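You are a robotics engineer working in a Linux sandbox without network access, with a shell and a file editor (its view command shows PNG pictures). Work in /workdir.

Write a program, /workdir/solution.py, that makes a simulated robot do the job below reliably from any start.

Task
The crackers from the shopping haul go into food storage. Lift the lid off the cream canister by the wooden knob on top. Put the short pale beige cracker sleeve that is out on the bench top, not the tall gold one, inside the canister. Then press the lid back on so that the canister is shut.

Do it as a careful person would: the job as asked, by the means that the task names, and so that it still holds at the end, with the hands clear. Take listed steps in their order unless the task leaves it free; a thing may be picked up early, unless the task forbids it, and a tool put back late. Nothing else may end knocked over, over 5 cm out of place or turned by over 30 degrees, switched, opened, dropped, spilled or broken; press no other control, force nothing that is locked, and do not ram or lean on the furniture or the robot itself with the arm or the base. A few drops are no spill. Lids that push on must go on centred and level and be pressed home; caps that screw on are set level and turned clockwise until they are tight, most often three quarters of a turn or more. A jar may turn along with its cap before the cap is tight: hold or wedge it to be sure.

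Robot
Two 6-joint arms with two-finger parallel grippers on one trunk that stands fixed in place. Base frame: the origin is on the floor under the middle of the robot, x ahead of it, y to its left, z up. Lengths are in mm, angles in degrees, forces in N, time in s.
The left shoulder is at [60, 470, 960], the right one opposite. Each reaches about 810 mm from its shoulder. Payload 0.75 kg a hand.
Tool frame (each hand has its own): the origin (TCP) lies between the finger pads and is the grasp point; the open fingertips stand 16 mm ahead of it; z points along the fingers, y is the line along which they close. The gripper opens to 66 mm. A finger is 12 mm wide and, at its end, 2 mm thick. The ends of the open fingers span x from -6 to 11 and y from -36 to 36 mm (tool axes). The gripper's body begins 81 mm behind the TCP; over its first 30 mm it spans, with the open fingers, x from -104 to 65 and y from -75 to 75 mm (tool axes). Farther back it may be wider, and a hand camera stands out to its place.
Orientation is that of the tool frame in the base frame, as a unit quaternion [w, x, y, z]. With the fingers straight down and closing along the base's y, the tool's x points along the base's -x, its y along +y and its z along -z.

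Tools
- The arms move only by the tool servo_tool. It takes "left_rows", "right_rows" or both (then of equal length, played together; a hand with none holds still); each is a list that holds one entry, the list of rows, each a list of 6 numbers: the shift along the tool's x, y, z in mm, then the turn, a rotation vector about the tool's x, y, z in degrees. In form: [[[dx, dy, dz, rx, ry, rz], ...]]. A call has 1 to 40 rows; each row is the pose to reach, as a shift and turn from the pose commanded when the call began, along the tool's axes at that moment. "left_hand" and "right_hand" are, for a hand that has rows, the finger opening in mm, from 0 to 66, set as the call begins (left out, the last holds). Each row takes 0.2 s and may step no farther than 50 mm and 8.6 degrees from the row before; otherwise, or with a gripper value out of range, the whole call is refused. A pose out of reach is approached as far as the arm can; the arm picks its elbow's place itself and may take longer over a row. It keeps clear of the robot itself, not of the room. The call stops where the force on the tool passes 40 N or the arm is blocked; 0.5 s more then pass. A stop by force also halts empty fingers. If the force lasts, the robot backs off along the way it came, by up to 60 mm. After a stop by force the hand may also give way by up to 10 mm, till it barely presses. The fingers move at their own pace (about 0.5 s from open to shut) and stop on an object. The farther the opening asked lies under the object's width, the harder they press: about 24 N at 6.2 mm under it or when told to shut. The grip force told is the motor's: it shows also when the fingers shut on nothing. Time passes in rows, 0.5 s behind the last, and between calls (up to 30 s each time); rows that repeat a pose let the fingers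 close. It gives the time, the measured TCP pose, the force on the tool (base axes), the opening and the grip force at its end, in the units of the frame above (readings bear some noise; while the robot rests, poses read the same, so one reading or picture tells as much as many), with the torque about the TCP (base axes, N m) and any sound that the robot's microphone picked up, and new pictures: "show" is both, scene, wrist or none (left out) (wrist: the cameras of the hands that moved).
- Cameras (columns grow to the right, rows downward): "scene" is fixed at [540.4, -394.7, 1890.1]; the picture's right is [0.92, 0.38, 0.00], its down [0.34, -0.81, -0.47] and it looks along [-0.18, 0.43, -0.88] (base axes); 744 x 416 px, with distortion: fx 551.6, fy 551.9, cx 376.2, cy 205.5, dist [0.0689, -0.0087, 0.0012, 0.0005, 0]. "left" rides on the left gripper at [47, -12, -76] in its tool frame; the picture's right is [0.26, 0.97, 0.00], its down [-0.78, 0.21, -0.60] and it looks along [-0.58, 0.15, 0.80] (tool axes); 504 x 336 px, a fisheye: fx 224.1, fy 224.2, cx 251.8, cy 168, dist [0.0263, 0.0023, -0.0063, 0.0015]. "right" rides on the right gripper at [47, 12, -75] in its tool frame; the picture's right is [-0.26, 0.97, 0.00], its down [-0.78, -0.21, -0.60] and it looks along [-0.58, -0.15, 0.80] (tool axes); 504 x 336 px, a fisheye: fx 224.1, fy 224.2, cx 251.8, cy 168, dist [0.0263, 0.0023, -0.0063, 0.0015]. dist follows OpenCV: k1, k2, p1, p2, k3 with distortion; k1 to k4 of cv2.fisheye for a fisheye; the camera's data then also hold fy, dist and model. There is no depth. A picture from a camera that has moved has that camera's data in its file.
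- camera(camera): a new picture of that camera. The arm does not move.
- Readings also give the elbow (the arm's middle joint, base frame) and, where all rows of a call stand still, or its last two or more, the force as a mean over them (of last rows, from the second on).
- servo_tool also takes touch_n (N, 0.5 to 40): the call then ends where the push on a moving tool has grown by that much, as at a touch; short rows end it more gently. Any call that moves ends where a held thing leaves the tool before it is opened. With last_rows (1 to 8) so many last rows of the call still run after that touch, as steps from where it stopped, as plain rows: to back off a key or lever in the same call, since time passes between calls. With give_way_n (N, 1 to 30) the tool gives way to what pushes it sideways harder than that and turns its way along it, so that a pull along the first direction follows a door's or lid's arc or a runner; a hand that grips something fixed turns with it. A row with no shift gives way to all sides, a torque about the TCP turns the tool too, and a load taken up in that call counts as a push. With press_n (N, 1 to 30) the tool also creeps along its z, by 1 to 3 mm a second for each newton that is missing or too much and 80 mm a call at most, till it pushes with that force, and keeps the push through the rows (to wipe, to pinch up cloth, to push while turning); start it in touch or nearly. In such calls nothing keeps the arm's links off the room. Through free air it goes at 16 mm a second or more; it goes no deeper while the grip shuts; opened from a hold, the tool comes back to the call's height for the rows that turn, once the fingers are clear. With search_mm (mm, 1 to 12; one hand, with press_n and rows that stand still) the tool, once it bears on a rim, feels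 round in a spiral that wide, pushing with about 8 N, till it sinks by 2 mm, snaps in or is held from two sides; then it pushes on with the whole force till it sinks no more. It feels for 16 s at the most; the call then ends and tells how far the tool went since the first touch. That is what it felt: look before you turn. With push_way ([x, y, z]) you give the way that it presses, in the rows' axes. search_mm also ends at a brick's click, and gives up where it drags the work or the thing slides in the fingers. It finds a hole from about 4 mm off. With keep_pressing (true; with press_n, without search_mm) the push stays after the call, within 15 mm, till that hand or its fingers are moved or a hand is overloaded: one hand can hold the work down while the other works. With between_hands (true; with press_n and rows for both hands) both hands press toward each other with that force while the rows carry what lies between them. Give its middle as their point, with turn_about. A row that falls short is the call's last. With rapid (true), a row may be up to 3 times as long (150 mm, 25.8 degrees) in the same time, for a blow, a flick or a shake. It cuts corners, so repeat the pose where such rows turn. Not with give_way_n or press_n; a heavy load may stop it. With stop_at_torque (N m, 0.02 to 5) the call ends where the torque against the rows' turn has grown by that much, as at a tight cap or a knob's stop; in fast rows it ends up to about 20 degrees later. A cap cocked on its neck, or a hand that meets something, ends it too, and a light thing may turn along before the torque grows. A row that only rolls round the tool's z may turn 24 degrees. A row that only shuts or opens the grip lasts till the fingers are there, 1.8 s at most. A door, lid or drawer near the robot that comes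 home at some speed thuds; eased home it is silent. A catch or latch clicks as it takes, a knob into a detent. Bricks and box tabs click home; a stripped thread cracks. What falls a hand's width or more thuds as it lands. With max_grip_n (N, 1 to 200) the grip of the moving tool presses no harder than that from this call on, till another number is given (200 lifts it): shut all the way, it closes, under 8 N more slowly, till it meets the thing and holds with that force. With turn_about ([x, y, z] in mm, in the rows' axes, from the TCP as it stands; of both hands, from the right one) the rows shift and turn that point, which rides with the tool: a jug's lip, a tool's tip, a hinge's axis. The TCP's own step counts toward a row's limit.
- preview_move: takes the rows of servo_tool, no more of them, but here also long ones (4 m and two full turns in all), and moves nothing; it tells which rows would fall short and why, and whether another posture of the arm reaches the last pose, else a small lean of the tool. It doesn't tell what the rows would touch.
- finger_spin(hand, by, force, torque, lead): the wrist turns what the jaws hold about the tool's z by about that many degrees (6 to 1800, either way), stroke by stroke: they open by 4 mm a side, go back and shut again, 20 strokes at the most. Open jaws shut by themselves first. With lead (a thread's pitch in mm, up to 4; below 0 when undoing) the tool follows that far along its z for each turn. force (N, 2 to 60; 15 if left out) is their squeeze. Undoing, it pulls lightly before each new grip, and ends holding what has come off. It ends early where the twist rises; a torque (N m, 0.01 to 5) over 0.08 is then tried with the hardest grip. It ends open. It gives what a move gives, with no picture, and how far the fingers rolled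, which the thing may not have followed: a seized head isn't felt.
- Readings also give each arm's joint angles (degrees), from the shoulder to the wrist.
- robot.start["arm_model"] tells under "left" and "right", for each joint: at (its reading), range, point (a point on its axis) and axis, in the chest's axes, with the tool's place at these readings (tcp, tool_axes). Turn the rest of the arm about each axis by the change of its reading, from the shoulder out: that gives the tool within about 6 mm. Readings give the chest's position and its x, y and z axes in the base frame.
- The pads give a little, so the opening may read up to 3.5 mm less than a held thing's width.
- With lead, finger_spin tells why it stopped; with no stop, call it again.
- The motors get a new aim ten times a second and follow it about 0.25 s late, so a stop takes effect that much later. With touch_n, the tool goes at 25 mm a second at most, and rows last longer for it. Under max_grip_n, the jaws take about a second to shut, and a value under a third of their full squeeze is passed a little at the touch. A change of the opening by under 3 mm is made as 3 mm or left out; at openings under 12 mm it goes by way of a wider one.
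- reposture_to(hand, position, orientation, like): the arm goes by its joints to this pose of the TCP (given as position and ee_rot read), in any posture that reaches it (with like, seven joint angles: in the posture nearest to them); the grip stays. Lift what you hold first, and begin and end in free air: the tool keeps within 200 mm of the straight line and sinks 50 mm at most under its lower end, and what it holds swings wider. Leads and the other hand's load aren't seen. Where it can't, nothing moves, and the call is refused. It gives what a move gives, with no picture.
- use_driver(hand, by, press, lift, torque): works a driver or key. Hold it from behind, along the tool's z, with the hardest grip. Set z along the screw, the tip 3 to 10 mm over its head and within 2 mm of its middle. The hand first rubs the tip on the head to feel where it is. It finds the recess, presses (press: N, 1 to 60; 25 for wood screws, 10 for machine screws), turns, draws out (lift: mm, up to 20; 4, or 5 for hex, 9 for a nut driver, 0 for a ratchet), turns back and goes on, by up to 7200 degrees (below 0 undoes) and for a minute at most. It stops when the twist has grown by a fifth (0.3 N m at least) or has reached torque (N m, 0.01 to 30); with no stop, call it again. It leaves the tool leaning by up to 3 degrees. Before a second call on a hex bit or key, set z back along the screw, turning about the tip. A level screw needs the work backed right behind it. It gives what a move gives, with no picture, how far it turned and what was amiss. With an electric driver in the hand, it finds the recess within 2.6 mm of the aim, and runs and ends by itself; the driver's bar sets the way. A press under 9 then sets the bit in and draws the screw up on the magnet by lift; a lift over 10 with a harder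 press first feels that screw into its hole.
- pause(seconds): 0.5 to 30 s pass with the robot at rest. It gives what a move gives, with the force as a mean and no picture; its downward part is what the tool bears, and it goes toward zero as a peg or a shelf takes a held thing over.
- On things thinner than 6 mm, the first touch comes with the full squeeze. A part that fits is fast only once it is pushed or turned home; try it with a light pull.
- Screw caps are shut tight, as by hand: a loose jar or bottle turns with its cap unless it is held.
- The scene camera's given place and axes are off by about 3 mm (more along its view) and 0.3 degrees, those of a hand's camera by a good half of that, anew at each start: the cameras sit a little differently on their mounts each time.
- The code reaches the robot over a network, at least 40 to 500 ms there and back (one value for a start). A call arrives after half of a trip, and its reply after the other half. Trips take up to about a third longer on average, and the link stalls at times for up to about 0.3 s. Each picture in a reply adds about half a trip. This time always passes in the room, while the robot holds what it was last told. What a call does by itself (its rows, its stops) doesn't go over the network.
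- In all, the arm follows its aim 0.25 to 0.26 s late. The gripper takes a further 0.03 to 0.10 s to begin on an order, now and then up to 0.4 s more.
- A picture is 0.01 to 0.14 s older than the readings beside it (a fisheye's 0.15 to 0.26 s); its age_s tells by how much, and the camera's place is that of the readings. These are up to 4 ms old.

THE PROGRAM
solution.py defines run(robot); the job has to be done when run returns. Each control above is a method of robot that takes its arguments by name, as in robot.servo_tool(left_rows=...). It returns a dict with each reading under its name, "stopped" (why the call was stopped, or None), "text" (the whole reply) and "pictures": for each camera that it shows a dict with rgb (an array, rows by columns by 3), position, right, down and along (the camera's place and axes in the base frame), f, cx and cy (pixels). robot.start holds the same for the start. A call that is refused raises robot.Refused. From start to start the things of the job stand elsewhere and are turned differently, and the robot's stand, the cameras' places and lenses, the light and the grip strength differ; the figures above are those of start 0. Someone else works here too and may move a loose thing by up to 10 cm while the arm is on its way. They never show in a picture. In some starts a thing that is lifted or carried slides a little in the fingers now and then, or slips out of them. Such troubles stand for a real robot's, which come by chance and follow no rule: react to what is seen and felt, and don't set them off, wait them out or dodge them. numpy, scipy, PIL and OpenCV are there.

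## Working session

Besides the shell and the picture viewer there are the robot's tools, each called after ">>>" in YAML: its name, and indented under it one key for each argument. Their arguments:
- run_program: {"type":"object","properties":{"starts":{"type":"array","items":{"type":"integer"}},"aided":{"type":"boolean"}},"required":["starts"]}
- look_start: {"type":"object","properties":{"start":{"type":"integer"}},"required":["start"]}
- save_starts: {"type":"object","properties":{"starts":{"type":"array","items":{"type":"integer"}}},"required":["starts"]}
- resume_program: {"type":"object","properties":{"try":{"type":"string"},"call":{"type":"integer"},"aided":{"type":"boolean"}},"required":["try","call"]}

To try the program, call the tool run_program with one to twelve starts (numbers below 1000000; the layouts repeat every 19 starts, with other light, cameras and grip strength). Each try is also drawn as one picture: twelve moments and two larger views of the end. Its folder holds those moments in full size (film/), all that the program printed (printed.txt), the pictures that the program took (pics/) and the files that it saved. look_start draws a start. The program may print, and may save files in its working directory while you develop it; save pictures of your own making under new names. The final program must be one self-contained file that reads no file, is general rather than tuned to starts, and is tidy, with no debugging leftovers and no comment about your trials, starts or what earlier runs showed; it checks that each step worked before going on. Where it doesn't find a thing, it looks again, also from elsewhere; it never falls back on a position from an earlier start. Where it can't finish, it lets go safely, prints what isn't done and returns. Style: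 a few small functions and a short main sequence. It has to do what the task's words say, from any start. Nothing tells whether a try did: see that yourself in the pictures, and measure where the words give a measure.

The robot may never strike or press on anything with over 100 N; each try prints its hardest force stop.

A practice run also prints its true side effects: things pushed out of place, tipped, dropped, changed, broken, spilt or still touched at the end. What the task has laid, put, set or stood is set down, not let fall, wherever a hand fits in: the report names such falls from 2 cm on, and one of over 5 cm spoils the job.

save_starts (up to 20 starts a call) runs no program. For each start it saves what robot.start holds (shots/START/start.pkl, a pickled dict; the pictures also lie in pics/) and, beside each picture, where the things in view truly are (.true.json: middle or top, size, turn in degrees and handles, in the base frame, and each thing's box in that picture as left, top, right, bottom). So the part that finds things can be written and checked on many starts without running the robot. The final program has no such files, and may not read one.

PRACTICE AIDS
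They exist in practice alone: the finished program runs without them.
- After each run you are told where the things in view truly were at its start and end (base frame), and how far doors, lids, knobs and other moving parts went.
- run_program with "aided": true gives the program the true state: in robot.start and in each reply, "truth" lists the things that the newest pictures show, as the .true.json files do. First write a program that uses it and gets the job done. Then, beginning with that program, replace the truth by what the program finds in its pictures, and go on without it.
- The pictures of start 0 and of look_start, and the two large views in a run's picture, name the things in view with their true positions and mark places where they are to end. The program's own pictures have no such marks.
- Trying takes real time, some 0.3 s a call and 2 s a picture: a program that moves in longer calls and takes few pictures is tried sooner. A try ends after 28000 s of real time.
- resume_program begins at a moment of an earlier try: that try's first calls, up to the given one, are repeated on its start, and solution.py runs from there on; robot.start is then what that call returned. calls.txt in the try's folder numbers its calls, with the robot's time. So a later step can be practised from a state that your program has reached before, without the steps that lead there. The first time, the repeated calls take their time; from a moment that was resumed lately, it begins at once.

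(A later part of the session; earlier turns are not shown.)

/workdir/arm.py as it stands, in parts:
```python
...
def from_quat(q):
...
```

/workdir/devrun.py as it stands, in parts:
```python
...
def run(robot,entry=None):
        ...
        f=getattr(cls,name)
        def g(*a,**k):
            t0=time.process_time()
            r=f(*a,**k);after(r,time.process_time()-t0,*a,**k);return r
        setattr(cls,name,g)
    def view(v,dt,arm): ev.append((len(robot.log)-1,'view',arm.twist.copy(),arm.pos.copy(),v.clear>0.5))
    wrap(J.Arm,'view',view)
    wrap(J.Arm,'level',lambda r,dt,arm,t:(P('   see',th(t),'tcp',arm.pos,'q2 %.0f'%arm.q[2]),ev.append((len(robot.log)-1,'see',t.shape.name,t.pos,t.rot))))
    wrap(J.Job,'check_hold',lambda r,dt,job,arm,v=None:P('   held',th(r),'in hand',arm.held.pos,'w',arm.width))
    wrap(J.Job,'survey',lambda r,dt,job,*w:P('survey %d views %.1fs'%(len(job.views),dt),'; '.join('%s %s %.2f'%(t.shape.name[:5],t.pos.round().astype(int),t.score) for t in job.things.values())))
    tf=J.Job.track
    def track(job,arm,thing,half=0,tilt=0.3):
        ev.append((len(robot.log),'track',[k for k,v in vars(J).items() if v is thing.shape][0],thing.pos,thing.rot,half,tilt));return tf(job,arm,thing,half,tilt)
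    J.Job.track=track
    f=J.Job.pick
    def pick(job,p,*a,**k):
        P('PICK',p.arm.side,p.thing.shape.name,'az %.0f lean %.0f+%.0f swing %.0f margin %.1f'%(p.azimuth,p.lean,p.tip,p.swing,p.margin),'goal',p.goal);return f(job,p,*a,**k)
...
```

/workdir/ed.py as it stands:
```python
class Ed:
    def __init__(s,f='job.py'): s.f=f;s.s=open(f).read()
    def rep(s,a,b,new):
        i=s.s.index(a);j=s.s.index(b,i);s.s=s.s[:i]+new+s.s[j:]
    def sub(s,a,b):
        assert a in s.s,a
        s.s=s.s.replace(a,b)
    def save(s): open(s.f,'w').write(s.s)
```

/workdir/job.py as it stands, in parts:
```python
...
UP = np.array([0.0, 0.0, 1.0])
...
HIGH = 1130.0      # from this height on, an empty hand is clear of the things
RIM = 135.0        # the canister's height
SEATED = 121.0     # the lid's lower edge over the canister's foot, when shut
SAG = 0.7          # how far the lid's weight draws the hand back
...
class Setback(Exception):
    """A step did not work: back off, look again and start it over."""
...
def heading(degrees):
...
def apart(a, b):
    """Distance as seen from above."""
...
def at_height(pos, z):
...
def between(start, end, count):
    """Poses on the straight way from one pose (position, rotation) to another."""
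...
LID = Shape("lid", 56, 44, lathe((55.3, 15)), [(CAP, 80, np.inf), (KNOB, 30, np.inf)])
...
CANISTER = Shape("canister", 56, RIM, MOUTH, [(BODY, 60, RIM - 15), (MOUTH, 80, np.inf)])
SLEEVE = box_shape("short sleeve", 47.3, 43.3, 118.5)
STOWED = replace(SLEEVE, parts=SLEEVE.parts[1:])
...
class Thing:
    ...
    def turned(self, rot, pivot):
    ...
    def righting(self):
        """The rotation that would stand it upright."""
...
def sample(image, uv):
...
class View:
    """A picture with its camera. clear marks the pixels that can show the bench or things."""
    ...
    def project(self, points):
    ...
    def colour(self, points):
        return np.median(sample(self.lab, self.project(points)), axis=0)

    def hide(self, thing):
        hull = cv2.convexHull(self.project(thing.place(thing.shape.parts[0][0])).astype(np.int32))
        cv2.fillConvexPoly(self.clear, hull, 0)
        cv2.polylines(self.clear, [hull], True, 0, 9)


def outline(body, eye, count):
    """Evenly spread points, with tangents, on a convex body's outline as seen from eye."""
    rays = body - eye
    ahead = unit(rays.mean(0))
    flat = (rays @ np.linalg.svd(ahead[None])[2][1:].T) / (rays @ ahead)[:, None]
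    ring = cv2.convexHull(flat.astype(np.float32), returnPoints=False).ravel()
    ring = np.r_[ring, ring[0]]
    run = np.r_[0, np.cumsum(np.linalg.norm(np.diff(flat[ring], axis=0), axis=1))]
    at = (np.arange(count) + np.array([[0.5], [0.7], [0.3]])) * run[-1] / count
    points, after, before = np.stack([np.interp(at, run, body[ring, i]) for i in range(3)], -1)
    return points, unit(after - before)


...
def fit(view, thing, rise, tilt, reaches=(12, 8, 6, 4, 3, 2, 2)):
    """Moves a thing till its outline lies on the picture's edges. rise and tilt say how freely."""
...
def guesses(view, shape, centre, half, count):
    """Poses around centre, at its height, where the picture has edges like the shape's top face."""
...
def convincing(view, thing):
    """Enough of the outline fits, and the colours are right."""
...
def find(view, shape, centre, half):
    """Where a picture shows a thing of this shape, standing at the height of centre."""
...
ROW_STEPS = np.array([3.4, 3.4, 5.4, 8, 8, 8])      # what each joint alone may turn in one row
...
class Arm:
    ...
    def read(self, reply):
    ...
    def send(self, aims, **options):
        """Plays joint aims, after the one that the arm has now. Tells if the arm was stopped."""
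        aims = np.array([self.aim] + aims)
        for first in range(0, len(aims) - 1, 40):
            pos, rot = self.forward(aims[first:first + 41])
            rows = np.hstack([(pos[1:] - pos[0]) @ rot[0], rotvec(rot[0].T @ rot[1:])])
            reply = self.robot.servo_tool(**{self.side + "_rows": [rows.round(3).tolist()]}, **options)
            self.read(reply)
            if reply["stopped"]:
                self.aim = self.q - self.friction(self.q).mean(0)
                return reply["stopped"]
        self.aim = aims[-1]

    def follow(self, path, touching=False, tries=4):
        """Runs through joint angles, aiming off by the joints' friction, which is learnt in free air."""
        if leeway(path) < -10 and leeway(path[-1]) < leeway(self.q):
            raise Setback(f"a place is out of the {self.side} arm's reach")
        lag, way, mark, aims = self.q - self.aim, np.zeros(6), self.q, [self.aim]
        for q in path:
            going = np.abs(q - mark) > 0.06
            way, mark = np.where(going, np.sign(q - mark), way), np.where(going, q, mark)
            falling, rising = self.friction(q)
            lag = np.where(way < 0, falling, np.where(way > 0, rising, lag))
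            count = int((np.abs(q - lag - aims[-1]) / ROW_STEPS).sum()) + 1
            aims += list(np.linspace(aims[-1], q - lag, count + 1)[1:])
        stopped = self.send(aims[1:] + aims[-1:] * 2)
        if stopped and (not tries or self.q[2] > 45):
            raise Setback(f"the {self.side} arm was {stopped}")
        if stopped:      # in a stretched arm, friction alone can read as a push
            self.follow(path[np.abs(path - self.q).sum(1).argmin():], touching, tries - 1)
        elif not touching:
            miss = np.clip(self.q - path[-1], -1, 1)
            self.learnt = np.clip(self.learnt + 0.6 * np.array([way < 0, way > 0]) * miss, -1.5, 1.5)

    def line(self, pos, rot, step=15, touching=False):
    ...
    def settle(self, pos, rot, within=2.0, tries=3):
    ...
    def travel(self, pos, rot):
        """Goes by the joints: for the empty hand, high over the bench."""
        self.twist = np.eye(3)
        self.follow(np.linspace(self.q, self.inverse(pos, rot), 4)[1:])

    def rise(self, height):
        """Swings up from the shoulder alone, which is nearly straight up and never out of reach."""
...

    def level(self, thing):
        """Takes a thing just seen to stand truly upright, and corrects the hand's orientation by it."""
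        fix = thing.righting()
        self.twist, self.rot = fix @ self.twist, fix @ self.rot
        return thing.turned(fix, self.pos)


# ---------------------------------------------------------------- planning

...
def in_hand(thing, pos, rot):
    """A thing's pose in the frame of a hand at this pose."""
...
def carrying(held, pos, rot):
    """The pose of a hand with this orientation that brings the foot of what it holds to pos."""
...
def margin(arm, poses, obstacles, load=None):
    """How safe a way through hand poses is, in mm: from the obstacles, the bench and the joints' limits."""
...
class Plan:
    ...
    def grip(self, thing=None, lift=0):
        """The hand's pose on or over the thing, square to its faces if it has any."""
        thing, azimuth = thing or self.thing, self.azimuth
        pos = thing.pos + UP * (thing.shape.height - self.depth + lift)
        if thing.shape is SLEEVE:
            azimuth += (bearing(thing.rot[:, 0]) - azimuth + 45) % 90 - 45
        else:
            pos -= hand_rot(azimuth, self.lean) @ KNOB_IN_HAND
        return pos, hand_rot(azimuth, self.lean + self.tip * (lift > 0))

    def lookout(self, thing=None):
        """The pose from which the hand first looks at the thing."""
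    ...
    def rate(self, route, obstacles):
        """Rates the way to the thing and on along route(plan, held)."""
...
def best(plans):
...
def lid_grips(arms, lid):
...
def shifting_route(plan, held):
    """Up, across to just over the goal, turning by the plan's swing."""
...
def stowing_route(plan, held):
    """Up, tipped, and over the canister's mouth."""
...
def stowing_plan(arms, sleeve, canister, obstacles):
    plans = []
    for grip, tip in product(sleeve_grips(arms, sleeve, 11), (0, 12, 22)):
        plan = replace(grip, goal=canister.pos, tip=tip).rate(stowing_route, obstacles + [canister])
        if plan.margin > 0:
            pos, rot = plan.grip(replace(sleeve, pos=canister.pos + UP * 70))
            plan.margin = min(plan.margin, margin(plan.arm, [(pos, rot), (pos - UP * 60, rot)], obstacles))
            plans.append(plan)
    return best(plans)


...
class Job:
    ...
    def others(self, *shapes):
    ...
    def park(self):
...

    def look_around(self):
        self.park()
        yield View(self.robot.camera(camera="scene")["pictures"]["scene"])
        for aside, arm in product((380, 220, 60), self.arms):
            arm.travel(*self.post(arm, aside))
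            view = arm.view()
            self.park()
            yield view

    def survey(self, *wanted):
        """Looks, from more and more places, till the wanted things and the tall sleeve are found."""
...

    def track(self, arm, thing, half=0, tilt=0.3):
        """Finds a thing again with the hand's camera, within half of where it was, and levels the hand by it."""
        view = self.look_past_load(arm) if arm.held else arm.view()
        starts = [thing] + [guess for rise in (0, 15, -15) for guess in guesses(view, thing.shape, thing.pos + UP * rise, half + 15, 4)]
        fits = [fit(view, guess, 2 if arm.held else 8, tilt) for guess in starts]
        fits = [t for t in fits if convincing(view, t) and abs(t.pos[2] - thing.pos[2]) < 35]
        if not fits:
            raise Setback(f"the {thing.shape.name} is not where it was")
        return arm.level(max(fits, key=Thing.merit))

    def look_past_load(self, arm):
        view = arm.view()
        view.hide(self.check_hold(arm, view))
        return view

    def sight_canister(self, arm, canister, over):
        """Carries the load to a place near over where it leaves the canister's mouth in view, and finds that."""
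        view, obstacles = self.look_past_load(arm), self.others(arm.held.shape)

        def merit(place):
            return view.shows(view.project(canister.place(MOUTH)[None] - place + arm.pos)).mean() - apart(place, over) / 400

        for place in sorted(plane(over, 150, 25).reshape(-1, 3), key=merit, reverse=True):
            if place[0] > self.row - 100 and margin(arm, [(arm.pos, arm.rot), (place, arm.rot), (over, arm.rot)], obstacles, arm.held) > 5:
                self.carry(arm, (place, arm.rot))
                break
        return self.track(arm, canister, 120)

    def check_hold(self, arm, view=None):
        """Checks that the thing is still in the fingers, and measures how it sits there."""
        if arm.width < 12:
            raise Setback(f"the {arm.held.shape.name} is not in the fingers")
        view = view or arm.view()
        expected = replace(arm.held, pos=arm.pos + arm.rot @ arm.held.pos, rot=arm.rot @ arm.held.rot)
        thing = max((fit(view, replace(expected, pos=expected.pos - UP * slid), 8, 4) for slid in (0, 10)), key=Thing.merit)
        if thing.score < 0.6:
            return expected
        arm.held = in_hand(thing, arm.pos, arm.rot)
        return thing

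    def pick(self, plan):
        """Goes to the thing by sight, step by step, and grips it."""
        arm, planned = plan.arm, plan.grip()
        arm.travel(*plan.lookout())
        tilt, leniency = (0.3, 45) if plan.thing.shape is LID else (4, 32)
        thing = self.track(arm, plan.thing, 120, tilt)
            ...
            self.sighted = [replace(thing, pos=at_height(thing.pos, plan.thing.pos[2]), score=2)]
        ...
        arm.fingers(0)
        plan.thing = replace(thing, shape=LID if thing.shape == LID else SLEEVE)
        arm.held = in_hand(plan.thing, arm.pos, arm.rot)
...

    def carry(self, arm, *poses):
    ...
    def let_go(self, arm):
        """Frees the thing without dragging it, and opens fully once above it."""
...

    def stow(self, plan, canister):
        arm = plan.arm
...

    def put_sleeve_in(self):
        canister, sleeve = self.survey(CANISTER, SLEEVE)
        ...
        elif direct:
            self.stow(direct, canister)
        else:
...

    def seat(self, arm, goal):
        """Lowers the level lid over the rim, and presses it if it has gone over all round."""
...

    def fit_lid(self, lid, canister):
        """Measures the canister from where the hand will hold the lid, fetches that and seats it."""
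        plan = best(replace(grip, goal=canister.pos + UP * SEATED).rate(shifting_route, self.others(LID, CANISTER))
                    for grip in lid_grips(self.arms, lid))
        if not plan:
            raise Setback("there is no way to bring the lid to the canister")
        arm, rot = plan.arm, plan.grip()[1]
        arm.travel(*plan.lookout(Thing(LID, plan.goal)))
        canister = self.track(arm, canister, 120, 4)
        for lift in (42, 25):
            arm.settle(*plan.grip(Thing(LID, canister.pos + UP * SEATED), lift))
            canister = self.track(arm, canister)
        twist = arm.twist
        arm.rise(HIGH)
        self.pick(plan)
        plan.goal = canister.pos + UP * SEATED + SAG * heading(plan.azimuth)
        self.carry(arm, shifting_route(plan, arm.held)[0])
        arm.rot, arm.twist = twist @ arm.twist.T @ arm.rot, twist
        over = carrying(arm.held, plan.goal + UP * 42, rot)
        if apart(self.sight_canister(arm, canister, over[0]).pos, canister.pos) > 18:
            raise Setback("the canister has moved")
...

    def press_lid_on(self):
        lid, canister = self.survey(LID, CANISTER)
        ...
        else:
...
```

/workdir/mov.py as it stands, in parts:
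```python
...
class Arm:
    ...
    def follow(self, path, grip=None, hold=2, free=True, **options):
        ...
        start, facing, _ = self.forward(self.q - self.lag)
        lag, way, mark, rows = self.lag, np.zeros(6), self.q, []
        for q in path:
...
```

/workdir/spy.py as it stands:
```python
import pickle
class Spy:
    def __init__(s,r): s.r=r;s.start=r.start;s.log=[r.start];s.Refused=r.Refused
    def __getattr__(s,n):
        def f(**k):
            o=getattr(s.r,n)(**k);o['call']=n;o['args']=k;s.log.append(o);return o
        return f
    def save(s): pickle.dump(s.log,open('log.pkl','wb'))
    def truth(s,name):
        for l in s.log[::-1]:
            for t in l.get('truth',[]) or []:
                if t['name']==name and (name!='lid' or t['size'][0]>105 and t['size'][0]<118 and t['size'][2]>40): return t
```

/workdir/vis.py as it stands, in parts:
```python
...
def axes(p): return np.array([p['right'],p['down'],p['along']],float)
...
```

View /workdir/view/a.png

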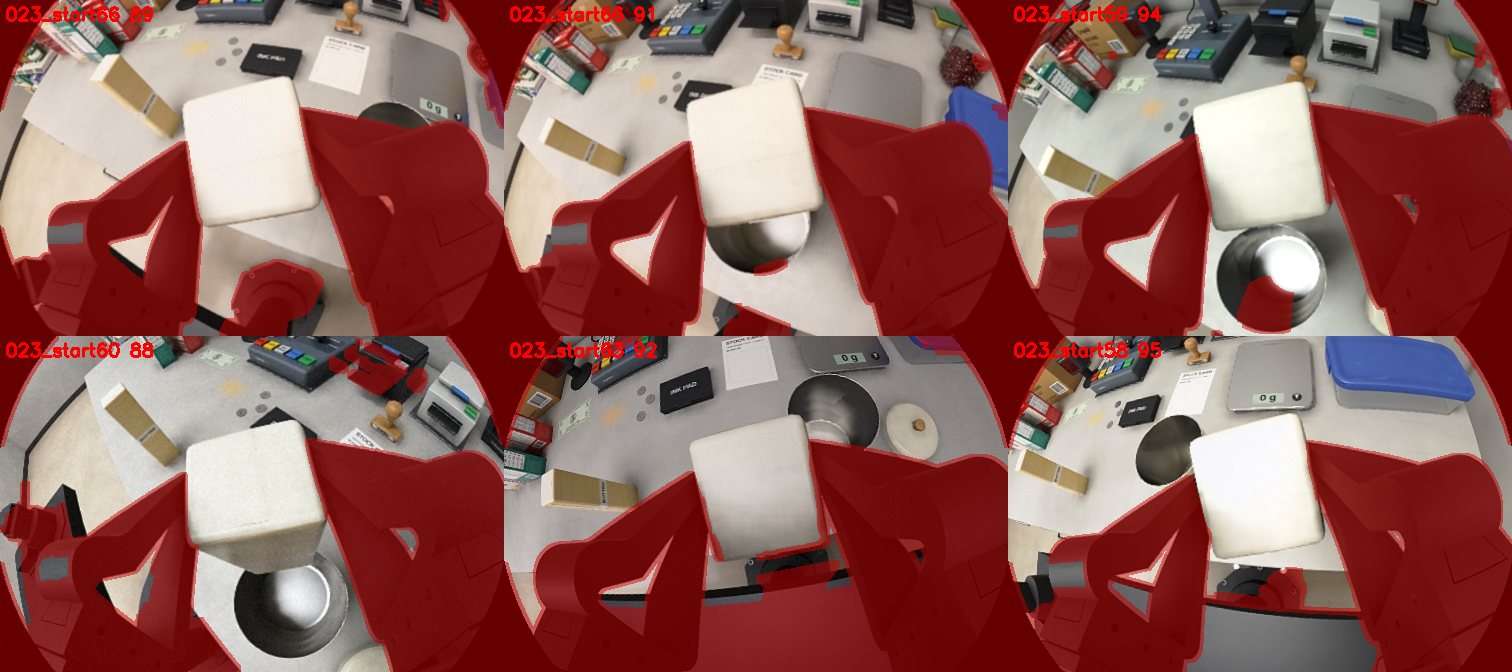

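```bash
cd /workdir && cat > t_hold.py <<'E'
import sys,glob,pickle,re,numpy as np,job as J
from job import *
np.set_printoptions(precision=1,suppress=True,linewidth=200)
def cases(pats):
  for pat in pats:
    for d in sorted(glob.glob('runs/%s*'%pat)):
        T=open(d+'/dev.txt').read().splitlines();L=pickle.load(open(d+'/log.pkl','rb'));ev=pickle.load(open(d+'/ev.pkl','rb'));seq=[]
        for l in T+['0 PICK x x']:
            if 'PICK' in l:
                if seq: yield d[5:],side,held0,seq
                side=l.split()[2];seq=[]
            if 'held short' in l:
                i=j=int(l.split()[0])
                while side+'_position' not in L[j]: j-=1
                _,_,twist,pos,clear=[e for e in ev if e[0]==i and e[1]=='view'][0]
                rot=twist@Rotation.from_quat(np.roll(L[j][side+'_ee_rot'],-1)).as_matrix()
                pic=L[i]['pictures'][side]
                if not seq:
                    s=[e for e in ev if e[0]<i and e[1]=='see'][-1]
                    t=Thing(SLEEVE,s[3],s[4]);t=t.turned(t.righting(),t.pos+UP*107);held0=in_hand(t,pos,rot)
                seq.append((pic,twist,pos,rot,clear))
C=list(cases(['019','021','023']));pickle.dump(C,open('hold.pkl','wb'));print(len(C))
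E
python t_hold.py; cat > t_hold2.py <<'E'
import pickle,numpy as np,sys
from job import *
np.set_printoptions(precision=0,suppress=True,linewidth=200)
C=pickle.load(open('hold.pkl','rb'))
def mk(pic,twist,pos,clear,mask):
    v=View(pic);v.eye,v.axes=pos+twist@(v.eye-pos),v.axes@twist.T
    if mask: v.clear=clear.astype(np.float32)
    return v
for name,shape,mask,tilt in (('old',SLEEVE,1,4),('top nomask 4',STOWED,0,4),('top nomask .3',STOWED,0,.3),('top nomask .1',STOWED,0,.1),('full nomask 4',SLEEVE,0,4),('full mask .1',SLEEVE,1,.1)):
    E=[];S=[];Z=[]
    for d,side,h0,seq in C:
        held=replace(h0,shape=shape);e=[]
        for pic,twist,pos,rot,clear in seq:
            v=mk(pic,twist,pos,clear,mask)
            ex=replace(held,pos=pos+rot@held.pos,rot=rot@held.rot)
            t=max((fit(v,replace(ex,pos=ex.pos-UP*s),8,tilt) for s in (0,10)),key=Thing.merit)
            S.append(t.score)
            if t.score>.6: held=in_hand(t,pos,rot)
            e.append(h0.rot.T@(held.pos-h0.pos))
        E+=[np.hypot(*x[:2]) for x in e];Z.append([x[2] for x in e])
    print(name,'lateral pct',np.percentile(E,[50,90,97,100]),'score',np.percentile(S,[0,3,10,50])*100,'z first',np.percentile([z[0] for z in Z],[0,10,50,90,100]))
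    if 'top nomask .1' in name: print(' '.join('%s:%s'%(c[0][2:3]+c[0][9:],np.array(z)) for c,z in zip(C,Z) if len(z)>2))
E
python t_hold2.py
```

```text
65
old lateral pct [ 4. 14. 24. 29.] score [67. 83. 93. 99.] z first [-12.  -1.   0.   2.   9.]
top nomask 4 lateral pct [ 4.  8. 11. 22.] score [ 76.  93.  97. 100.] z first [-2.  0.  1.  2.  3.]
top nomask .3 lateral pct [2. 3. 4. 5.] score [ 79.  88.  94. 100.] z first [-2.  0.  1.  2.  3.]
top nomask .1 lateral pct [2. 3. 4. 5.] score [ 78.  92.  94. 100.] z first [-2.  0.  1.  2.  3.]
921:[ 1.  2.  1. -0.] 934:[-2.  1.  1. -4.] 94:[ 1.  0. -6. -5.] 940:[1. 2. 2. 1.] 941:[ 1. -0.  1.  1.] 942:[2. 3. 1. 2.] 943:[ 1. -0.  0.  1.] 944:[2. 2. 2. 3.] 141:[1. 1. 1. 2.] 144:[ 0.  2.  1. -0.] 145:[ 0. -9. -9. -8.] 146:[ 0. -3. -3. -7.] 147:[1. 1. 1. 1.] 148:[2. 1. 1. 2.] 149:[1. 0. 1. 1.] 150:[ 0.  0. -0.  0.] 151:[  1. -10. -11. -11.] 152:[ 1. -4. -4. -3.] 153:[-0.  1.  1.  1.] 154:[ 1.  1.  1. -2.] 357:[ 2.  1. -2. -5.] 358:[ 1. -3. -2. -2.] 359:[ 1. -0. -1.  1.] 360:[-0. -0. -0. -0.] 361:[1. 2. 1. 3.] 362:[1. 0. 1. 2.] 363:[ 1. -2. -2. -1.] 364:[3. 3. 2. 3.] 365:[1. 1. 1. 1.] 366:[1. 0. 0.] 366:[1. 1. 1. 4.] 367:[1. 0. 1. 1.] 368:[1. 1. 1. 2.]
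full nomask 4 lateral pct [ 4.  9. 11. 29.] score [74. 93. 95. 99.] z first [-2.  0.  1.  2.  3.]
full mask .1 lateral pct [2. 3. 4. 5.] score [70. 83. 92. 99.] z first [-10.  -1.   0.   2.   8.]
```

```bash
cd /workdir && cp job.py job_v3.py && python - <<'E'
from ed import Ed
e=Ed()
e.rep("    def hide(self, thing):","def outline(","\n")
e.sub("        return np.median(sample(self.lab, self.project(points)), axis=0)\n\n\ndef outline","        return np.median(sample(self.lab, self.project(points)), axis=0)\n\n\ndef outline")
e.sub('''        aims = np.array([self.aim] + aims)
        for first''','''        aims = np.vstack([self.aim] + [np.linspace(a, b, int((np.abs(b - a) / ROW_STEPS).sum()) + 2)[1:]
                                       for a, b in zip([self.aim] + aims, aims)])
        for first''')
e.sub("np.zeros(6), self.q, [self.aim]","np.zeros(6), self.q, []")
e.sub('''            count = int((np.abs(q - lag - aims[-1]) / ROW_STEPS).sum()) + 1
            aims += list(np.linspace(aims[-1], q - lag, count + 1)[1:])
        stopped = self.send(aims[1:] + aims[-1:] * 2)''','''            aims.append(q - lag)
        stopped = self.send(aims + aims[-1:] * 2)''')
e.sub('''        self.twist = np.eye(3)
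        self.follow(np.linspace(self.q''','''        self.correct(np.eye(3))
        self.follow(np.linspace(self.q''')
e.rep("    def level(self, thing):","# ---------------------------------------------------------------- planning",'''    def correct(self, twist):
        self.twist, self.rot = twist, twist @ self.twist.T @ self.rot

    def level(self, thing):
        """Takes a thing just seen to stand truly upright, and corrects the hand's orientation by it."""
        self.correct(thing.righting() @ self.twist)
        return thing.turned(thing.righting(), self.pos)


''')
e.rep("    def track(self, arm, thing","    def pick(self, plan):",'''    def track(self, arm, thing, half=0, tilt=0.3):
        """Finds a thing again with the hand's camera, within half of where it was, and levels the hand by it."""
        view = arm.view()
        starts = [thing] + [guess for rise in (0, 15, -15) for guess in guesses(view, thing.shape, thing.pos + UP * rise, half + 15, 4)]
        fits = [fit(view, guess, 8, tilt) for guess in starts]
        fits = [t for t in fits if convincing(view, t) and abs(t.pos[2] - thing.pos[2]) < 35]
        if not fits:
            raise Setback(f"the {thing.shape.name} is not where it was")
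        return arm.level(max(fits, key=Thing.merit))

    def gauge(self, plan, height):
        """Measures the canister from where the hand will hold its load, this high over the canister's foot."""
        arm, canister = plan.arm, self.things[CANISTER]
        arm.travel(*plan.lookout(replace(plan.thing, pos=canister.pos + UP * height)))
        canister = self.track(arm, canister, 120, 4)
        for above in (15, 0):
            arm.settle(*plan.grip(replace(plan.thing, pos=canister.pos + UP * (height + above))))
            canister = self.track(arm, canister)
        arm.rise(HIGH)
        return canister.pos, arm.twist

    def check_canister(self):
        """The fixed camera must not see the canister in another place than at the last survey."""
        then, now = (max(find(view, CANISTER, self.things[CANISTER].pos, 120), key=Thing.merit, default=None)
                     for view in (self.views[0], self.scene()))
        if then and now and min(then.score, now.score) > 0.8 and apart(then.pos, now.pos) > 4:
            raise Setback("the canister has moved")

    def check_hold(self, arm):
        """Checks that the thing is still in the fingers, and measures how it sits there."""
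        if arm.width < 12:
            raise Setback(f"the {arm.held.shape.name} is not in the fingers")
        view, tilt = arm.view(), 4
        if arm.held.shape == SLEEVE:      # its top is in full view, and it hardly tips between the flat pads
            view.clear[:], tilt = 1, 0.3
        expected = replace(arm.held, pos=arm.pos + arm.rot @ arm.held.pos, rot=arm.rot @ arm.held.rot)
        thing = max((fit(view, replace(expected, pos=expected.pos - UP * slid), 8, tilt) for slid in (0, 10)), key=Thing.merit)
        if thing.score < 0.7:
            return expected
        arm.held = in_hand(thing, arm.pos, arm.rot)
        return thing

''')
e.sub("shape=LID if thing.shape == LID else SLEEVE)","shape=LID if thing.shape == LID else STOWED)")
e.sub('''        if thing.shape is SLEEVE:
            azimuth''','''        if thing.shape == SLEEVE:
            azimuth''')
e.sub('''            if arm.width < 12:
                raise Setback(f"the {arm.held.shape.name} slipped out of the fingers")
''','''            if arm.width < 12:
                raise Setback(f"the {arm.held.shape.name} slipped out of the fingers")
            if np.linalg.norm(arm.pos - pos) > 12:
                raise Setback(f"something is in the way of the {arm.held.shape.name}")
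''')
e.sub('''    def look_around(self):
        self.park()
        yield View(self.robot.camera(camera="scene")["pictures"]["scene"])
''','''    def scene(self):
        return View(self.robot.camera(camera="scene")["pictures"]["scene"])

    def look_around(self):
        self.park()
        yield self.scene()
''')
e.rep("    def stow(self, plan, canister):","    def put_sleeve_in(self):",'''    def stow(self, plan):
        arm = plan.arm
        plan.goal, twist = self.gauge(plan, 70)
        self.pick(plan)
        self.carry(arm, *stowing_route(plan, arm.held)[:2])
        arm.correct(twist)
        self.check_canister()
        self.check_hold(arm)
        self.carry(arm, stowing_route(plan, arm.held)[2])
        self.check_hold(arm)
        rot = plan.grip()[1]
        self.carry(arm, *zip(*between(stowing_route(plan, arm.held)[2], carrying(arm.held, plan.goal + UP * 70, rot), 2)))
        self.check_hold(arm)
        pos, _ = carrying(arm.held, plan.goal + 10 * heading(plan.azimuth), rot)
        fingers_at_rim = plan.goal[2] + RIM - 31 + 0.6 * plan.lean
        arm.line(at_height(pos, max(pos[2], fingers_at_rim)), rot, step=5, touching=True)
        self.let_go(arm)

''')
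e.sub("self.stow(direct, canister)","self.stow(direct)")
e.rep("    def fit_lid(self, lid, canister):","    def press_lid_on(self):",'''    def fit_lid(self, lid, canister):
        plan = best(replace(grip, goal=canister.pos + UP * SEATED).rate(shifting_route, self.others(LID, CANISTER))
                    for grip in lid_grips(self.arms, lid))
        if not plan:
            raise Setback("there is no way to bring the lid to the canister")
        arm = plan.arm
        foot, twist = self.gauge(plan, SEATED + 25)
        plan.goal = foot + UP * SEATED + SAG * heading(plan.azimuth)
        self.pick(plan)
        self.carry(arm, shifting_route(plan, arm.held)[0])
        arm.correct(twist)
        self.check_canister()
        self.check_hold(arm)
        self.carry(arm, shifting_route(plan, arm.held)[1])
        arm.trail.append((arm.pos, arm.rot))
        self.seat(arm, plan.goal)
        self.let_go(arm)
        self.shut = arm.sounds[-1] == "snap"

''')
e.sub('''            pos, rot = plan.grip(replace(sleeve, pos=canister.pos + UP * 70))
            plan.margin = min(plan.margin, margin(plan.arm, [(pos, rot), (pos - UP * 60, rot)], obstacles))''','''            inside = [replace(sleeve, pos=canister.pos + UP * z) for z in (70, 10)]
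            plan.margin = min(plan.margin, margin(plan.arm, [plan.lookout(inside[0]), *map(plan.grip, inside)], obstacles))''')
e.save()
E
grep -n "hide\|look_past\|sight_can" job.py; sed -i 's/lambda r,dt,job,arm,v=None:/lambda r,dt,job,arm:/' devrun.py; cat t_plan.py; python t_plan.py 2>&1 | tail -22
```

```text
import pickle,time,sys
from job import *
np.set_printoptions(precision=0,suppress=True,linewidth=200)
class R: pass
LAY={0:(501,-45),1:(401,-45),3:(551,-95),4:(401,-95),5:(451,-95),6:(401,-145)}
class Done(Exception): pass
def trial(i,move=None):
    s=pickle.load(open(f'shots/{i}/start.pkl','rb'));r=R();r.start=s
    j=Job(r);j.views=[View(s['pictures']['scene'])];C=np.array([*LAY[i],860.])
    j.things={LID:Thing(SEATED_LID,C+UP*SEATED),CANISTER:Thing(CANISTER,C),SLEEVE:Thing(SLEEVE,C+[-20,200,0]),TALL:Thing(TALL,C+[-10,370,0])}
    j.row=C[0]-7;o=[];t0=time.time()
    if move:
        k,d=move
        for sh in ([LID,CANISTER] if k is CANISTER else [k]): j.things[sh].pos=j.things[sh].pos+d
    def show(p): o.append('%s %s az%.0f l%d+%d sw%d m%.0f %s'%(p.arm.side[0],p.thing.shape.name[:3],p.azimuth%360,p.lean,p.tip,p.swing,p.margin,(p.goal-C)[:2]))
    j.survey=lambda *a:[j.things[x] for x in a]
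    def shift(p): show(p);j.things[p.thing.shape]=Thing(LID if p.thing.shape==LID else SLEEVE,p.goal,turn(UP*p.swing)@p.thing.rot)
    def stow(p,c): show(p);j.things[SLEEVE]=Thing(STOWED,c.pos)
    j.shift,j.stow=shift,stow
    try:
        j.take_lid_off()
        for _ in range(4):
            if j.put_sleeve_in(): break
        p=best(replace(g,goal=j.things[CANISTER].pos+UP*SEATED).rate(shifting_route,j.others(LID,CANISTER)) for g in lid_grips(j.arms,j.things[LID]))
        show(p) if p else o.append('!! no lid plan')
    except Setback as e: o.append('!! '+str(e))
    print(i,move and (move[0].name[:3],move[1][:2]) or '',' | '.join(o),'%.0fs'%(time.time()-t0),flush=True)
if len(sys.argv)<2:
    for i in LAY: trial(i)
else:
    rng=np.random.default_rng(int(sys.argv[1]))
    for n in range(int(sys.argv[2])):
        trial(int(rng.choice(list(LAY))),([CANISTER,SLEEVE,SLEEVE,TALL][rng.integers(4)],rng.uniform(50,100)*heading(rng.uniform(0,360))))
Traceback (most recent call last):
  File "/workdir/t_plan.py", line 29, in <module>
    for i in LAY: trial(i)
                  ~~~~~^^^
  File "/workdir/t_plan.py", line 23, in trial
    if j.put_sleeve_in(): break
       ~~~~~~~~~~~~~~~^^
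  File "/workdir/job.py", line 802, in put_sleeve_in
    self.stow(direct)
    ~~~~~~~~~^^^^^^^^
TypeError: trial.<locals>.stow() missing 1 required positional argument: 'c'
```

```bash
cd /workdir && sed -i 's/def stow(p,c): show(p);j.things\[SLEEVE\]=Thing(STOWED,c.pos)/def stow(p): show(p);j.things[SLEEVE]=Thing(STOWED,p.goal)/' t_plan.py && python t_plan.py 2>&1 | tail -22
```

```text
0  r lid az66 l40+0 sw0 m22 [ -14. -165.] | l sho az0 l30+0 sw30 m22 [-80. 111.] | r sho az30 l37+22 sw0 m20 [0. 0.] | r lid az71 l40+0 sw0 m22 [0. 0.] 4s
1  r lid az73 l32+0 sw0 m22 [   0. -185.] | l sho az0 l30+0 sw15 m22 [-80. 106.] | r sho az15 l30+22 sw0 m22 [0. 0.] | r lid az13 l32+0 sw0 m22 [0. 0.] 6s
3  r lid az59 l40+0 sw0 m22 [   0. -185.] | l sho az0 l44+0 sw0 m22 [-80.  97.] | r sho az0 l44+22 sw0 m21 [0. 0.] | r lid az61 l40+0 sw0 m22 [0. 0.] 4s
4  r lid az70 l32+0 sw0 m22 [   0. -185.] | l sho az0 l30+0 sw0 m22 [-80.  88.] | r sho az0 l30+22 sw0 m22 [0. 0.] | r lid az7 l32+0 sw0 m22 [0. 0.] 8s
5  r lid az66 l32+0 sw0 m22 [   0. -185.] | l sho az0 l30+0 sw0 m22 [-80.  92.] | r sho az0 l30+22 sw0 m22 [0. 0.] | r lid az4 l32+0 sw0 m22 [0. 0.] 7s
6  r lid az66 l32+0 sw0 m22 [ -56. -145.] | l sho az0 l30+0 sw0 m22 [-80. 112.] | r sho az0 l30+12 sw0 m22 [0. 0.] | r lid az10 l32+0 sw0 m22 [0. 0.] 11s
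```

>>> run_program:
  starts: [66,63,60,69,70,71]
  aided: true

```text
start 66: the program ran to its end; ended at 420 s after 171 calls; force stops 0; side effects: none; picture: runs/024_start66/film.png
truly, at the start (base frame, mm): canister middle [501.0, -45.0, 927.0], turned -90.0 degrees; chicken cracker sleeve middle [481.0, 155.0, 920.0], turned -90.0 degrees; lid middle [501.0, -45.0, 1003.0], turned -90.0 degrees; butter cracker sleeve middle [491.0, 325.0, 959.0], turned -90.0 degrees
truly, at the end (base frame, mm): canister middle [501.0, -43.0, 927.0], turned -90.0 degrees; butter cracker sleeve middle [491.0, 325.0, 959.0], turned -90.0 degrees; lid middle [501.0, -43.0, 1003.0], turned -92.0 degrees
truly, parts that move: clip turns from 0 (shut) to 100 (open) degrees: 0 at the start, 0 to 0 on the way, 0 at the end; bench scale tare button slides from 0 (shut) to 2 (open) mm: -0 at the start, -0 to -0 on the way, -0 at the end; ink pad lid turns from 0 (shut) to 180 (open) degrees: -0 at the start, -0 to -0 on the way, -0 at the end; right bench cupboard door turns from 0 (shut) to 108 (open) degrees: 0 at the start, 0 to 0 on the way, 0 at the end; cash key slides from 0 (shut) to 3 (open) mm: -0 at the start, -0 to -0 on the way, -0 at the end; total key slides from 0 (shut) to 3 (open) mm: -0 at the start, -0 to -0 on the way, -0 at the end; no sale key slides from 0 (shut) to 3 (open) mm: -0 at the start, -0 to -0 on the way, -0 at the end; print key slides from 0 (shut) to 3 (open) mm: -0 at the start, -0 to -0 on the way, -0 at the end

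start 63: the program ran to its end; ended at 392 s after 164 calls; force stops 0; side effects: none; picture: runs/024_start63/film.png
truly, at the start (base frame, mm): canister middle [401.0, -145.0, 927.0], turned -90.0 degrees; chicken cracker sleeve middle [381.0, 55.0, 920.0], turned -90.0 degrees; lid middle [401.0, -145.0, 1003.0], turned -90.0 degrees; butter cracker sleeve middle [391.0, 225.0, 959.0], turned -90.0 degrees; flap middle [578.0, 656.0, 1072.0], turned to -0.0 degrees (shut 0.0, open 170.0); butter cracker box middle [578.0, 656.0, 966.0], turned 84.0 degrees; flap middle [668.0, 627.0, 1050.0], turned to -0.0 degrees (shut 0.0, open 170.0); cash drawer middle [417.0, 420.0, 749.0], slid to 0.0 (shut 0.0, open 270.0)
truly, at the end (base frame, mm): canister middle [400.0, -147.0, 927.0], turned -89.0 degrees; butter cracker sleeve middle [391.0, 225.0, 959.0], turned -90.0 degrees; lid middle [400.0, -147.0, 1003.0], turned -90.0 degrees; clip middle [612.0, -365.0, 928.0], turned to 0.0 degrees (shut 0.0, open 100.0); bench scale tare button middle [564.0, -305.0, 879.0], slid to -0.0 (shut 0.0, open 2.0); flap middle [578.0, 656.0, 1072.0], turned to -0.0 degrees (shut 0.0, open 170.0); large food tub lid middle [620.0, -510.0, 936.0], turned -87.0 degrees
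truly, parts that move: flap turns from 0 (shut) to 170 (open) degrees: -0 at the start, -0 to -0 on the way, -0 at the end; flap turns from 0 (shut) to 170 (open) degrees: -0 at the start, -0 to -0 on the way, -0 at the end; cash drawer slides from 0 (shut) to 270 (open) mm: 0 at the start, 0 to 0 on the way, 0 at the end; flap turns from 0 (shut) to 170 (open) degrees: -0 at the start, -0 to -0 on the way, -0 at the end; bench scale tare button slides from 0 (shut) to 2 (open) mm: -0 at the start, -0 to -0 on the way, -0 at the end; clip turns from 0 (shut) to 100 (open) degrees: 0 at the start, 0 to 0 on the way, 0 at the end; ink pad lid turns from 0 (shut) to 180 (open) degrees: -0 at the start, -0 to -0 on the way, -0 at the end; cash key slides from 0 (shut) to 3 (open) mm: -0 at the start, -0 to -0 on the way, -0 at the end

start 60: the program ran to its end; ended at 528 s after 198 calls; force stops 0; side effects: none; picture: runs/024_start60/film.png
truly, at the start (base frame, mm): canister middle [551.0, -95.0, 927.0], turned -90.0 degrees; chicken cracker sleeve middle [531.0, 105.0, 920.0], turned -90.0 degrees; lid middle [551.0, -95.0, 1003.0], turned -90.0 degrees; butter cracker sleeve middle [541.0, 275.0, 959.0], turned -90.0 degrees
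truly, at the end (base frame, mm): canister middle [554.0, -92.0, 927.0], turned -91.0 degrees; butter cracker sleeve middle [541.0, 275.0, 959.0], turned -90.0 degrees; lid middle [554.0, -92.0, 1003.0], turned -91.0 degrees
truly, parts that move: bench scale tare button slides from 0 (shut) to 2 (open) mm: -0 at the start, -0 to -0 on the way, -0 at the end; clip turns from 0 (shut) to 100 (open) degrees: 0 at the start, 0 to 0 on the way, 0 at the end; ink pad lid turns from 0 (shut) to 180 (open) degrees: -0 at the start, -0 to -0 on the way, -0 at the end; print key slides from 0 (shut) to 3 (open) mm: -0 at the start, -0 to -0 on the way, -0 at the end; right bench cupboard door turns from 0 (shut) to 108 (open) degrees: 0 at the start, 0 to 0 on the way, 0 at the end; cash key slides from 0 (shut) to 3 (open) mm: -0 at the start, -0 to -0 on the way, -0 at the end; total key slides from 0 (shut) to 3 (open) mm: -0 at the start, -0 to -0 on the way, -0 at the end; no sale key slides from 0 (shut) to 3 (open) mm: -0 at the start, -0 to -0 on the way, -0 at the end

start 69: the program ran to its end; ended at 568 s after 243 calls; force stops 1, the hardest at 40 N; side effects: none; picture: runs/024_start69/film.png
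truly, at the start (base frame, mm): canister middle [401.0, -95.0, 927.0], turned -90.0 degrees; chicken cracker sleeve middle [381.0, 105.0, 920.0], turned -90.0 degrees; lid middle [401.0, -95.0, 1003.0], turned -90.0 degrees; butter cracker sleeve middle [391.0, 275.0, 959.0], turned -90.0 degrees; ink pad lid middle [583.0, 125.0, 876.0], turned to -0.0 degrees (shut 0.0, open 180.0); ink pad middle [584.0, 125.0, 865.0], turned -90.0 degrees
truly, at the end (base frame, mm): canister middle [401.0, -84.0, 927.0], turned -91.0 degrees; butter cracker sleeve middle [391.0, 275.0, 959.0], turned -90.0 degrees; lid middle [401.0, -84.0, 1003.0], turned -89.0 degrees; clip middle [612.0, -315.0, 928.0], turned to 0.0 degrees (shut 0.0, open 100.0); large food tub lid middle [620.0, -460.0, 936.0], turned -87.0 degrees; flap middle [578.0, 706.0, 1072.0], turned to -0.0 degrees (shut 0.0, open 170.0); coin middle [570.0, 240.0, 861.0], turned 60.0 degrees
truly, parts that move: ink pad lid turns from 0 (shut) to 180 (open) degrees: -0 at the start, -0 to -0 on the way, -0 at the end; flap turns from 0 (shut) to 170 (open) degrees: -0 at the start, -0 to -0 on the way, -0 at the end; clip turns from 0 (shut) to 100 (open) degrees: 0 at the start, 0 to 0 on the way, 0 at the end; print key slides from 0 (shut) to 3 (open) mm: -0 at the start, -0 to -0 on the way, -0 at the end; bench scale tare button slides from 0 (shut) to 2 (open) mm: -0 at the start, -0 to -0 on the way, -0 at the end; right bench cupboard door turns from 0 (shut) to 108 (open) degrees: 0 at the start, 0 to 0 on the way, 0 at the end; cash key slides from 0 (shut) to 3 (open) mm: -0 at the start, -0 to -0 on the way, -0 at the end; total key slides from 0 (shut) to 3 (open) mm: -0 at the start, -0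 to -0 on the way, -0 at the end
Starting over: the lid did not snap home

start 70: the program ran to its end; ended at 631 s after 236 calls; force stops 0; side effects: none; picture: runs/024_start70/film.png
truly, at the start (base frame, mm): canister middle [501.0, -45.0, 927.0], turned -90.0 degrees; chicken cracker sleeve middle [481.0, 155.0, 920.0], turned -90.0 degrees; lid middle [501.0, -45.0, 1003.0], turned -90.0 degrees; butter cracker sleeve middle [491.0, 325.0, 959.0], turned -90.0 degrees
truly, at the end (base frame, mm): canister middle [499.0, -43.0, 927.0], turned -90.0 degrees; butter cracker sleeve middle [491.0, 325.0, 959.0], turned -90.0 degrees; lid middle [499.0, -43.0, 1003.0], turned -81.0 degrees
truly, parts that move: clip turns from 0 (shut) to 100 (open) degrees: 0 at the start, 0 to 0 on the way, 0 at the end; bench scale tare button slides from 0 (shut) to 2 (open) mm: -0 at the start, -0 to -0 on the way, -0 at the end; ink pad lid turns from 0 (shut) to 180 (open) degrees: -0 at the start, -0 to -0 on the way, -0 at the end; right bench cupboard door turns from 0 (shut) to 108 (open) degrees: 0 at the start, 0 to 0 on the way, 0 at the end; cash key slides from 0 (shut) to 3 (open) mm: -0 at the start, -0 to -0 on the way, -0 at the end; total key slides from 0 (shut) to 3 (open) mm: -0 at the start, -0 to -0 on the way, -0 at the end; no sale key slides from 0 (shut) to 3 (open) mm: -0 at the start, -0 to -0 on the way, -0 at the end; print key slides from 0 (shut) to 3 (open) mm: -0 at the start, -0 to -0 on the way, -0 at the end
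Starting over: the right arm was stopped in row 8 (right hand): the held thing left the tool; the commanded pose is now the measured one
Starting over: the right arm was stopped in row 16 (right hand): the held thing left the tool; the commanded pose is now the measured one

start 71: the program ran to its end; ended at 436 s after 166 calls; force stops 0; side effects: none; picture: runs/024_start71/film.png
truly, at the start (base frame, mm): canister middle [451.0, -95.0, 927.0], turned -90.0 degrees; chicken cracker sleeve middle [431.0, 105.0, 920.0], turned -90.0 degrees; lid middle [451.0, -95.0, 1003.0], turned -90.0 degrees; butter cracker sleeve middle [441.0, 275.0, 959.0], turned -90.0 degrees
truly, at the end (base frame, mm): canister middle [449.0, -90.0, 927.0], turned -91.0 degrees; butter cracker sleeve middle [441.0, 275.0, 959.0], turned -90.0 degrees; lid middle [449.0, -90.0, 1003.0], turned -89.0 degrees
truly, parts that move: bench scale tare button slides from 0 (shut) to 2 (open) mm: -0 at the start, -0 to -0 on the way, -0 at the end; clip turns from 0 (shut) to 100 (open) degrees: 0 at the start, 0 to 0 on the way, 0 at the end; ink pad lid turns from 0 (shut) to 180 (open) degrees: -0 at the start, -0 to -0 on the way, -0 at the end; right bench cupboard door turns from 0 (shut) to 108 (open) degrees: 0 at the start, 0 to 0 on the way, 0 at the end; cash key slides from 0 (shut) to 3 (open) mm: -0 at the start, -0 to -0 on the way, -0 at the end; total key slides from 0 (shut) to 3 (open) mm: -0 at the start, -0 to -0 on the way, -0 at the end; no sale key slides from 0 (shut) to 3 (open) mm: -0 at the start, -0 to -0 on the way, -0 at the end; print key slides from 0 (shut) to 3 (open) mm: -0 at the start, -0 to -0 on the way, -0 at the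 end
```

```bash
cd /workdir && cat > entrylog.py <<'E'
import re,numpy as np,sys,glob,pickle
np.set_printoptions(precision=0,suppress=True,linewidth=200)
for pat in sys.argv[1:]:
  for d in sorted(glob.glob('runs/%s*'%pat)):
    T=open(d+'/dev.txt').read().splitlines();L=pickle.load(open(d+'/log.pkl','rb'))
    ks=[k for k,l in enumerate(T) if 'held short' in l];k=ks[-1];i=int(T[k].split()[0]);o=[]
    for j in (i-2,i-1,i+1,i+4):
        t={x['name']:x for x in L[j].get('truth',[])}
        if 'canister' in t and 'chicken cracker sleeve' in t:
            s=t['chicken cracker sleeve'];o.append('%s/%d'%(np.array(s['centre'])-t['canister']['centre']+[0,0,3],s['tilt']))
    print(d[5:],*o)
E
python summ.py 024 | cut -c1-420; python entrylog.py 024; python griplog.py 024 | grep bench; sed -n '/settle/,/SETBACK/p' runs/024_start69/dev.txt | grep -A40 -m1 "settle.*w 1\|settle.*w 20" | cut -c1-190 | head -50
```

```text
start60 views 33333333 r:lid 40+0 m22 l:sho 37+0 m22 l:sho 44+0 m17 r:sho 44+22 m22 drop 18 r:lid 40+0 m22 (0,1,1/0) (0,0,0/0)
start63 views 3333333 r:lid 32+0 m22 l:sho 37+0 m22 r:sho 30+12 m22 drop 10 r:lid 32+0 m22 (0,0,3/1) (0,0,0/1)
start66 views 3333333 r:lid 40+0 m22 l:sho 37+0 m22 r:sho 44+12 m22 drop 19 r:lid 40+0 m22 (0,1,3/3) (0,0,2/2) (0,0,0/0)
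start69 views 33333333 r:lid 32+0 m22 l:sho 30+0 m22 r:sho 30+22 m22 drop 16 r:lid 32+0 m22 STOP@144 drop 0 drop 0 drop 0 drop 0 drop 0 drop 0 drop 0 drop 0 drop 0 drop 0 drop 0 drop 0 drop 0 drop 0 drop 0 drop 0 drop 0 drop 0 !!the lid did not snap home@184 drop 0 drop 0 drop 0 drop 0 r:lid 32+0 m22 (0,0,1/1) (0,1,0/1)
start70 views 333333333 r:lid 40+0 m22 l:sho 30+0 m22 r:sho 37+22 m4 drop 11 r:lid 40+0 m22 !!SLIP; the commanded pose is now the meas@145 r:lid 40+0 m22 !!SLIP; the commanded pose is now the meas@178 r:lid 40+0 m22 (0,0,2/0) (0,-1,1/1) (0,0,0/1)
start71 views 3333333 r:lid 32+0 m22 l:sho 30+0 m22 r:sho 30+22 m22 drop 4 r:lid 32+0 m22 (2,0,5/7) (0,0,0/1)
024_start60 [ -9.  -2. 114.]/11 [ 1.  0. 67.]/0 [11.  1. 18.]/0 [11.  0.  0.]/0
024_start63 [ -5.  -2. 112.]/7 [-1.  1. 66.]/2 [10.  0. 10.]/3 [12. -3.  0.]/0
024_start66 [ -8.  -4. 113.]/7 [ 0.  0. 66.]/1 [ 8.  5. 19.]/1 [10. 10.  0.]/0
024_start69 [-13.   4. 115.]/11 [-1.  0. 67.]/1 [10.  1. 15.]/0 [10. -3.  0.]/0
024_start70 [-11.  -3. 113.]/11 [ 0. -2. 63.]/0 [ 8.  4. 11.]/1 [14.  4.  0.]/0
024_start71 [-13.   2. 108.]/9 [-2.  1. 61.]/2 [8. 1. 4.]/3 [ 6. -3.  0.]/0
bench 024_start70 40 [ 2.7 -2.2  4.6] F 33.0 w 19.8 -> SLIP
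bench 024_start70 40 [ 1.7 -2.3  4.9] F 32.2 w 20.1 -> SLIP
bench 024_start70 40 [ 1.5 -2.2  5.3] F 31.9 w 19.5 -> [0.4 0.1 0. ]
bench 024_start66 40 [-1.7 -2.1  5.9] F 24.1 w 18.8 -> [0.5 0.6 0.2]
bench 024_start63 32 [1.4 2.7 5.9] F 23.7 w 19.8 -> [0.4 0.  0. ]
bench 024_start71 32 [2.4 0.4 6.6] F 33.5 w 19.5 -> [0.4 0.  0.2]
bench 024_start60 40 [1.6 1.5 7.1] F 24.1 w 20.0 -> [ 0.5 -0.1 -0.1]
bench 024_start69 32 [ 0.6 -1.5 10.2] F 20.3 w 20.1 -> [ 0.3 -0.3  0.3]
bench 024_start69 32 [ 2.4  3.3 11. ] F 0.1 w 57.8 -> [0. 0. 0.]
229    settle err [ 0.5 -0.7  0.8] w 20.1 []  | lid 401,-91,1025/1 can 400,-91,927/0 slv 410,-94,924/0
230    settle err [-0.1 -0.5  0.7] w 20.1 []  | lid 400,-91,1025/1 can 400,-91,927/0 slv 410,-94,924/0
231    touch err [-0.2  0.2 -2.2] w 20.1 []  | lid 400,-90,1004/1 can 400,-90,927/0 slv 410,-94,924/0
232    held lid [ 404.  -100.1  972.5] r[-0.4 -0.  -0.8] 0.93/0.50 in hand [-19.6  -1.9  43.7] w 20.1  | lid 400,-90,1004/1 can 400,-90,927/0 slv 410,-94,924/0
233    touch err [1.5 1.4 4.2] w 20.1 ['snap']  | lid 401,-88,1003/1 can 401,-89,927/0 slv 412,-92,924/0
243 survey 3 views 4.8s lid [401 -85 981] 0.95; short [394 370 860] 0.86; tall  [389 272 860] 0.98; canis [401 -85 860] 0.00  | lid 401,-84,1003/0 can 401,-84,927/0 slv 411,-89,924/0
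243 end  | lid 401,-84,1003/0 can 401,-84,927/0 slv 411,-89,924/0
```

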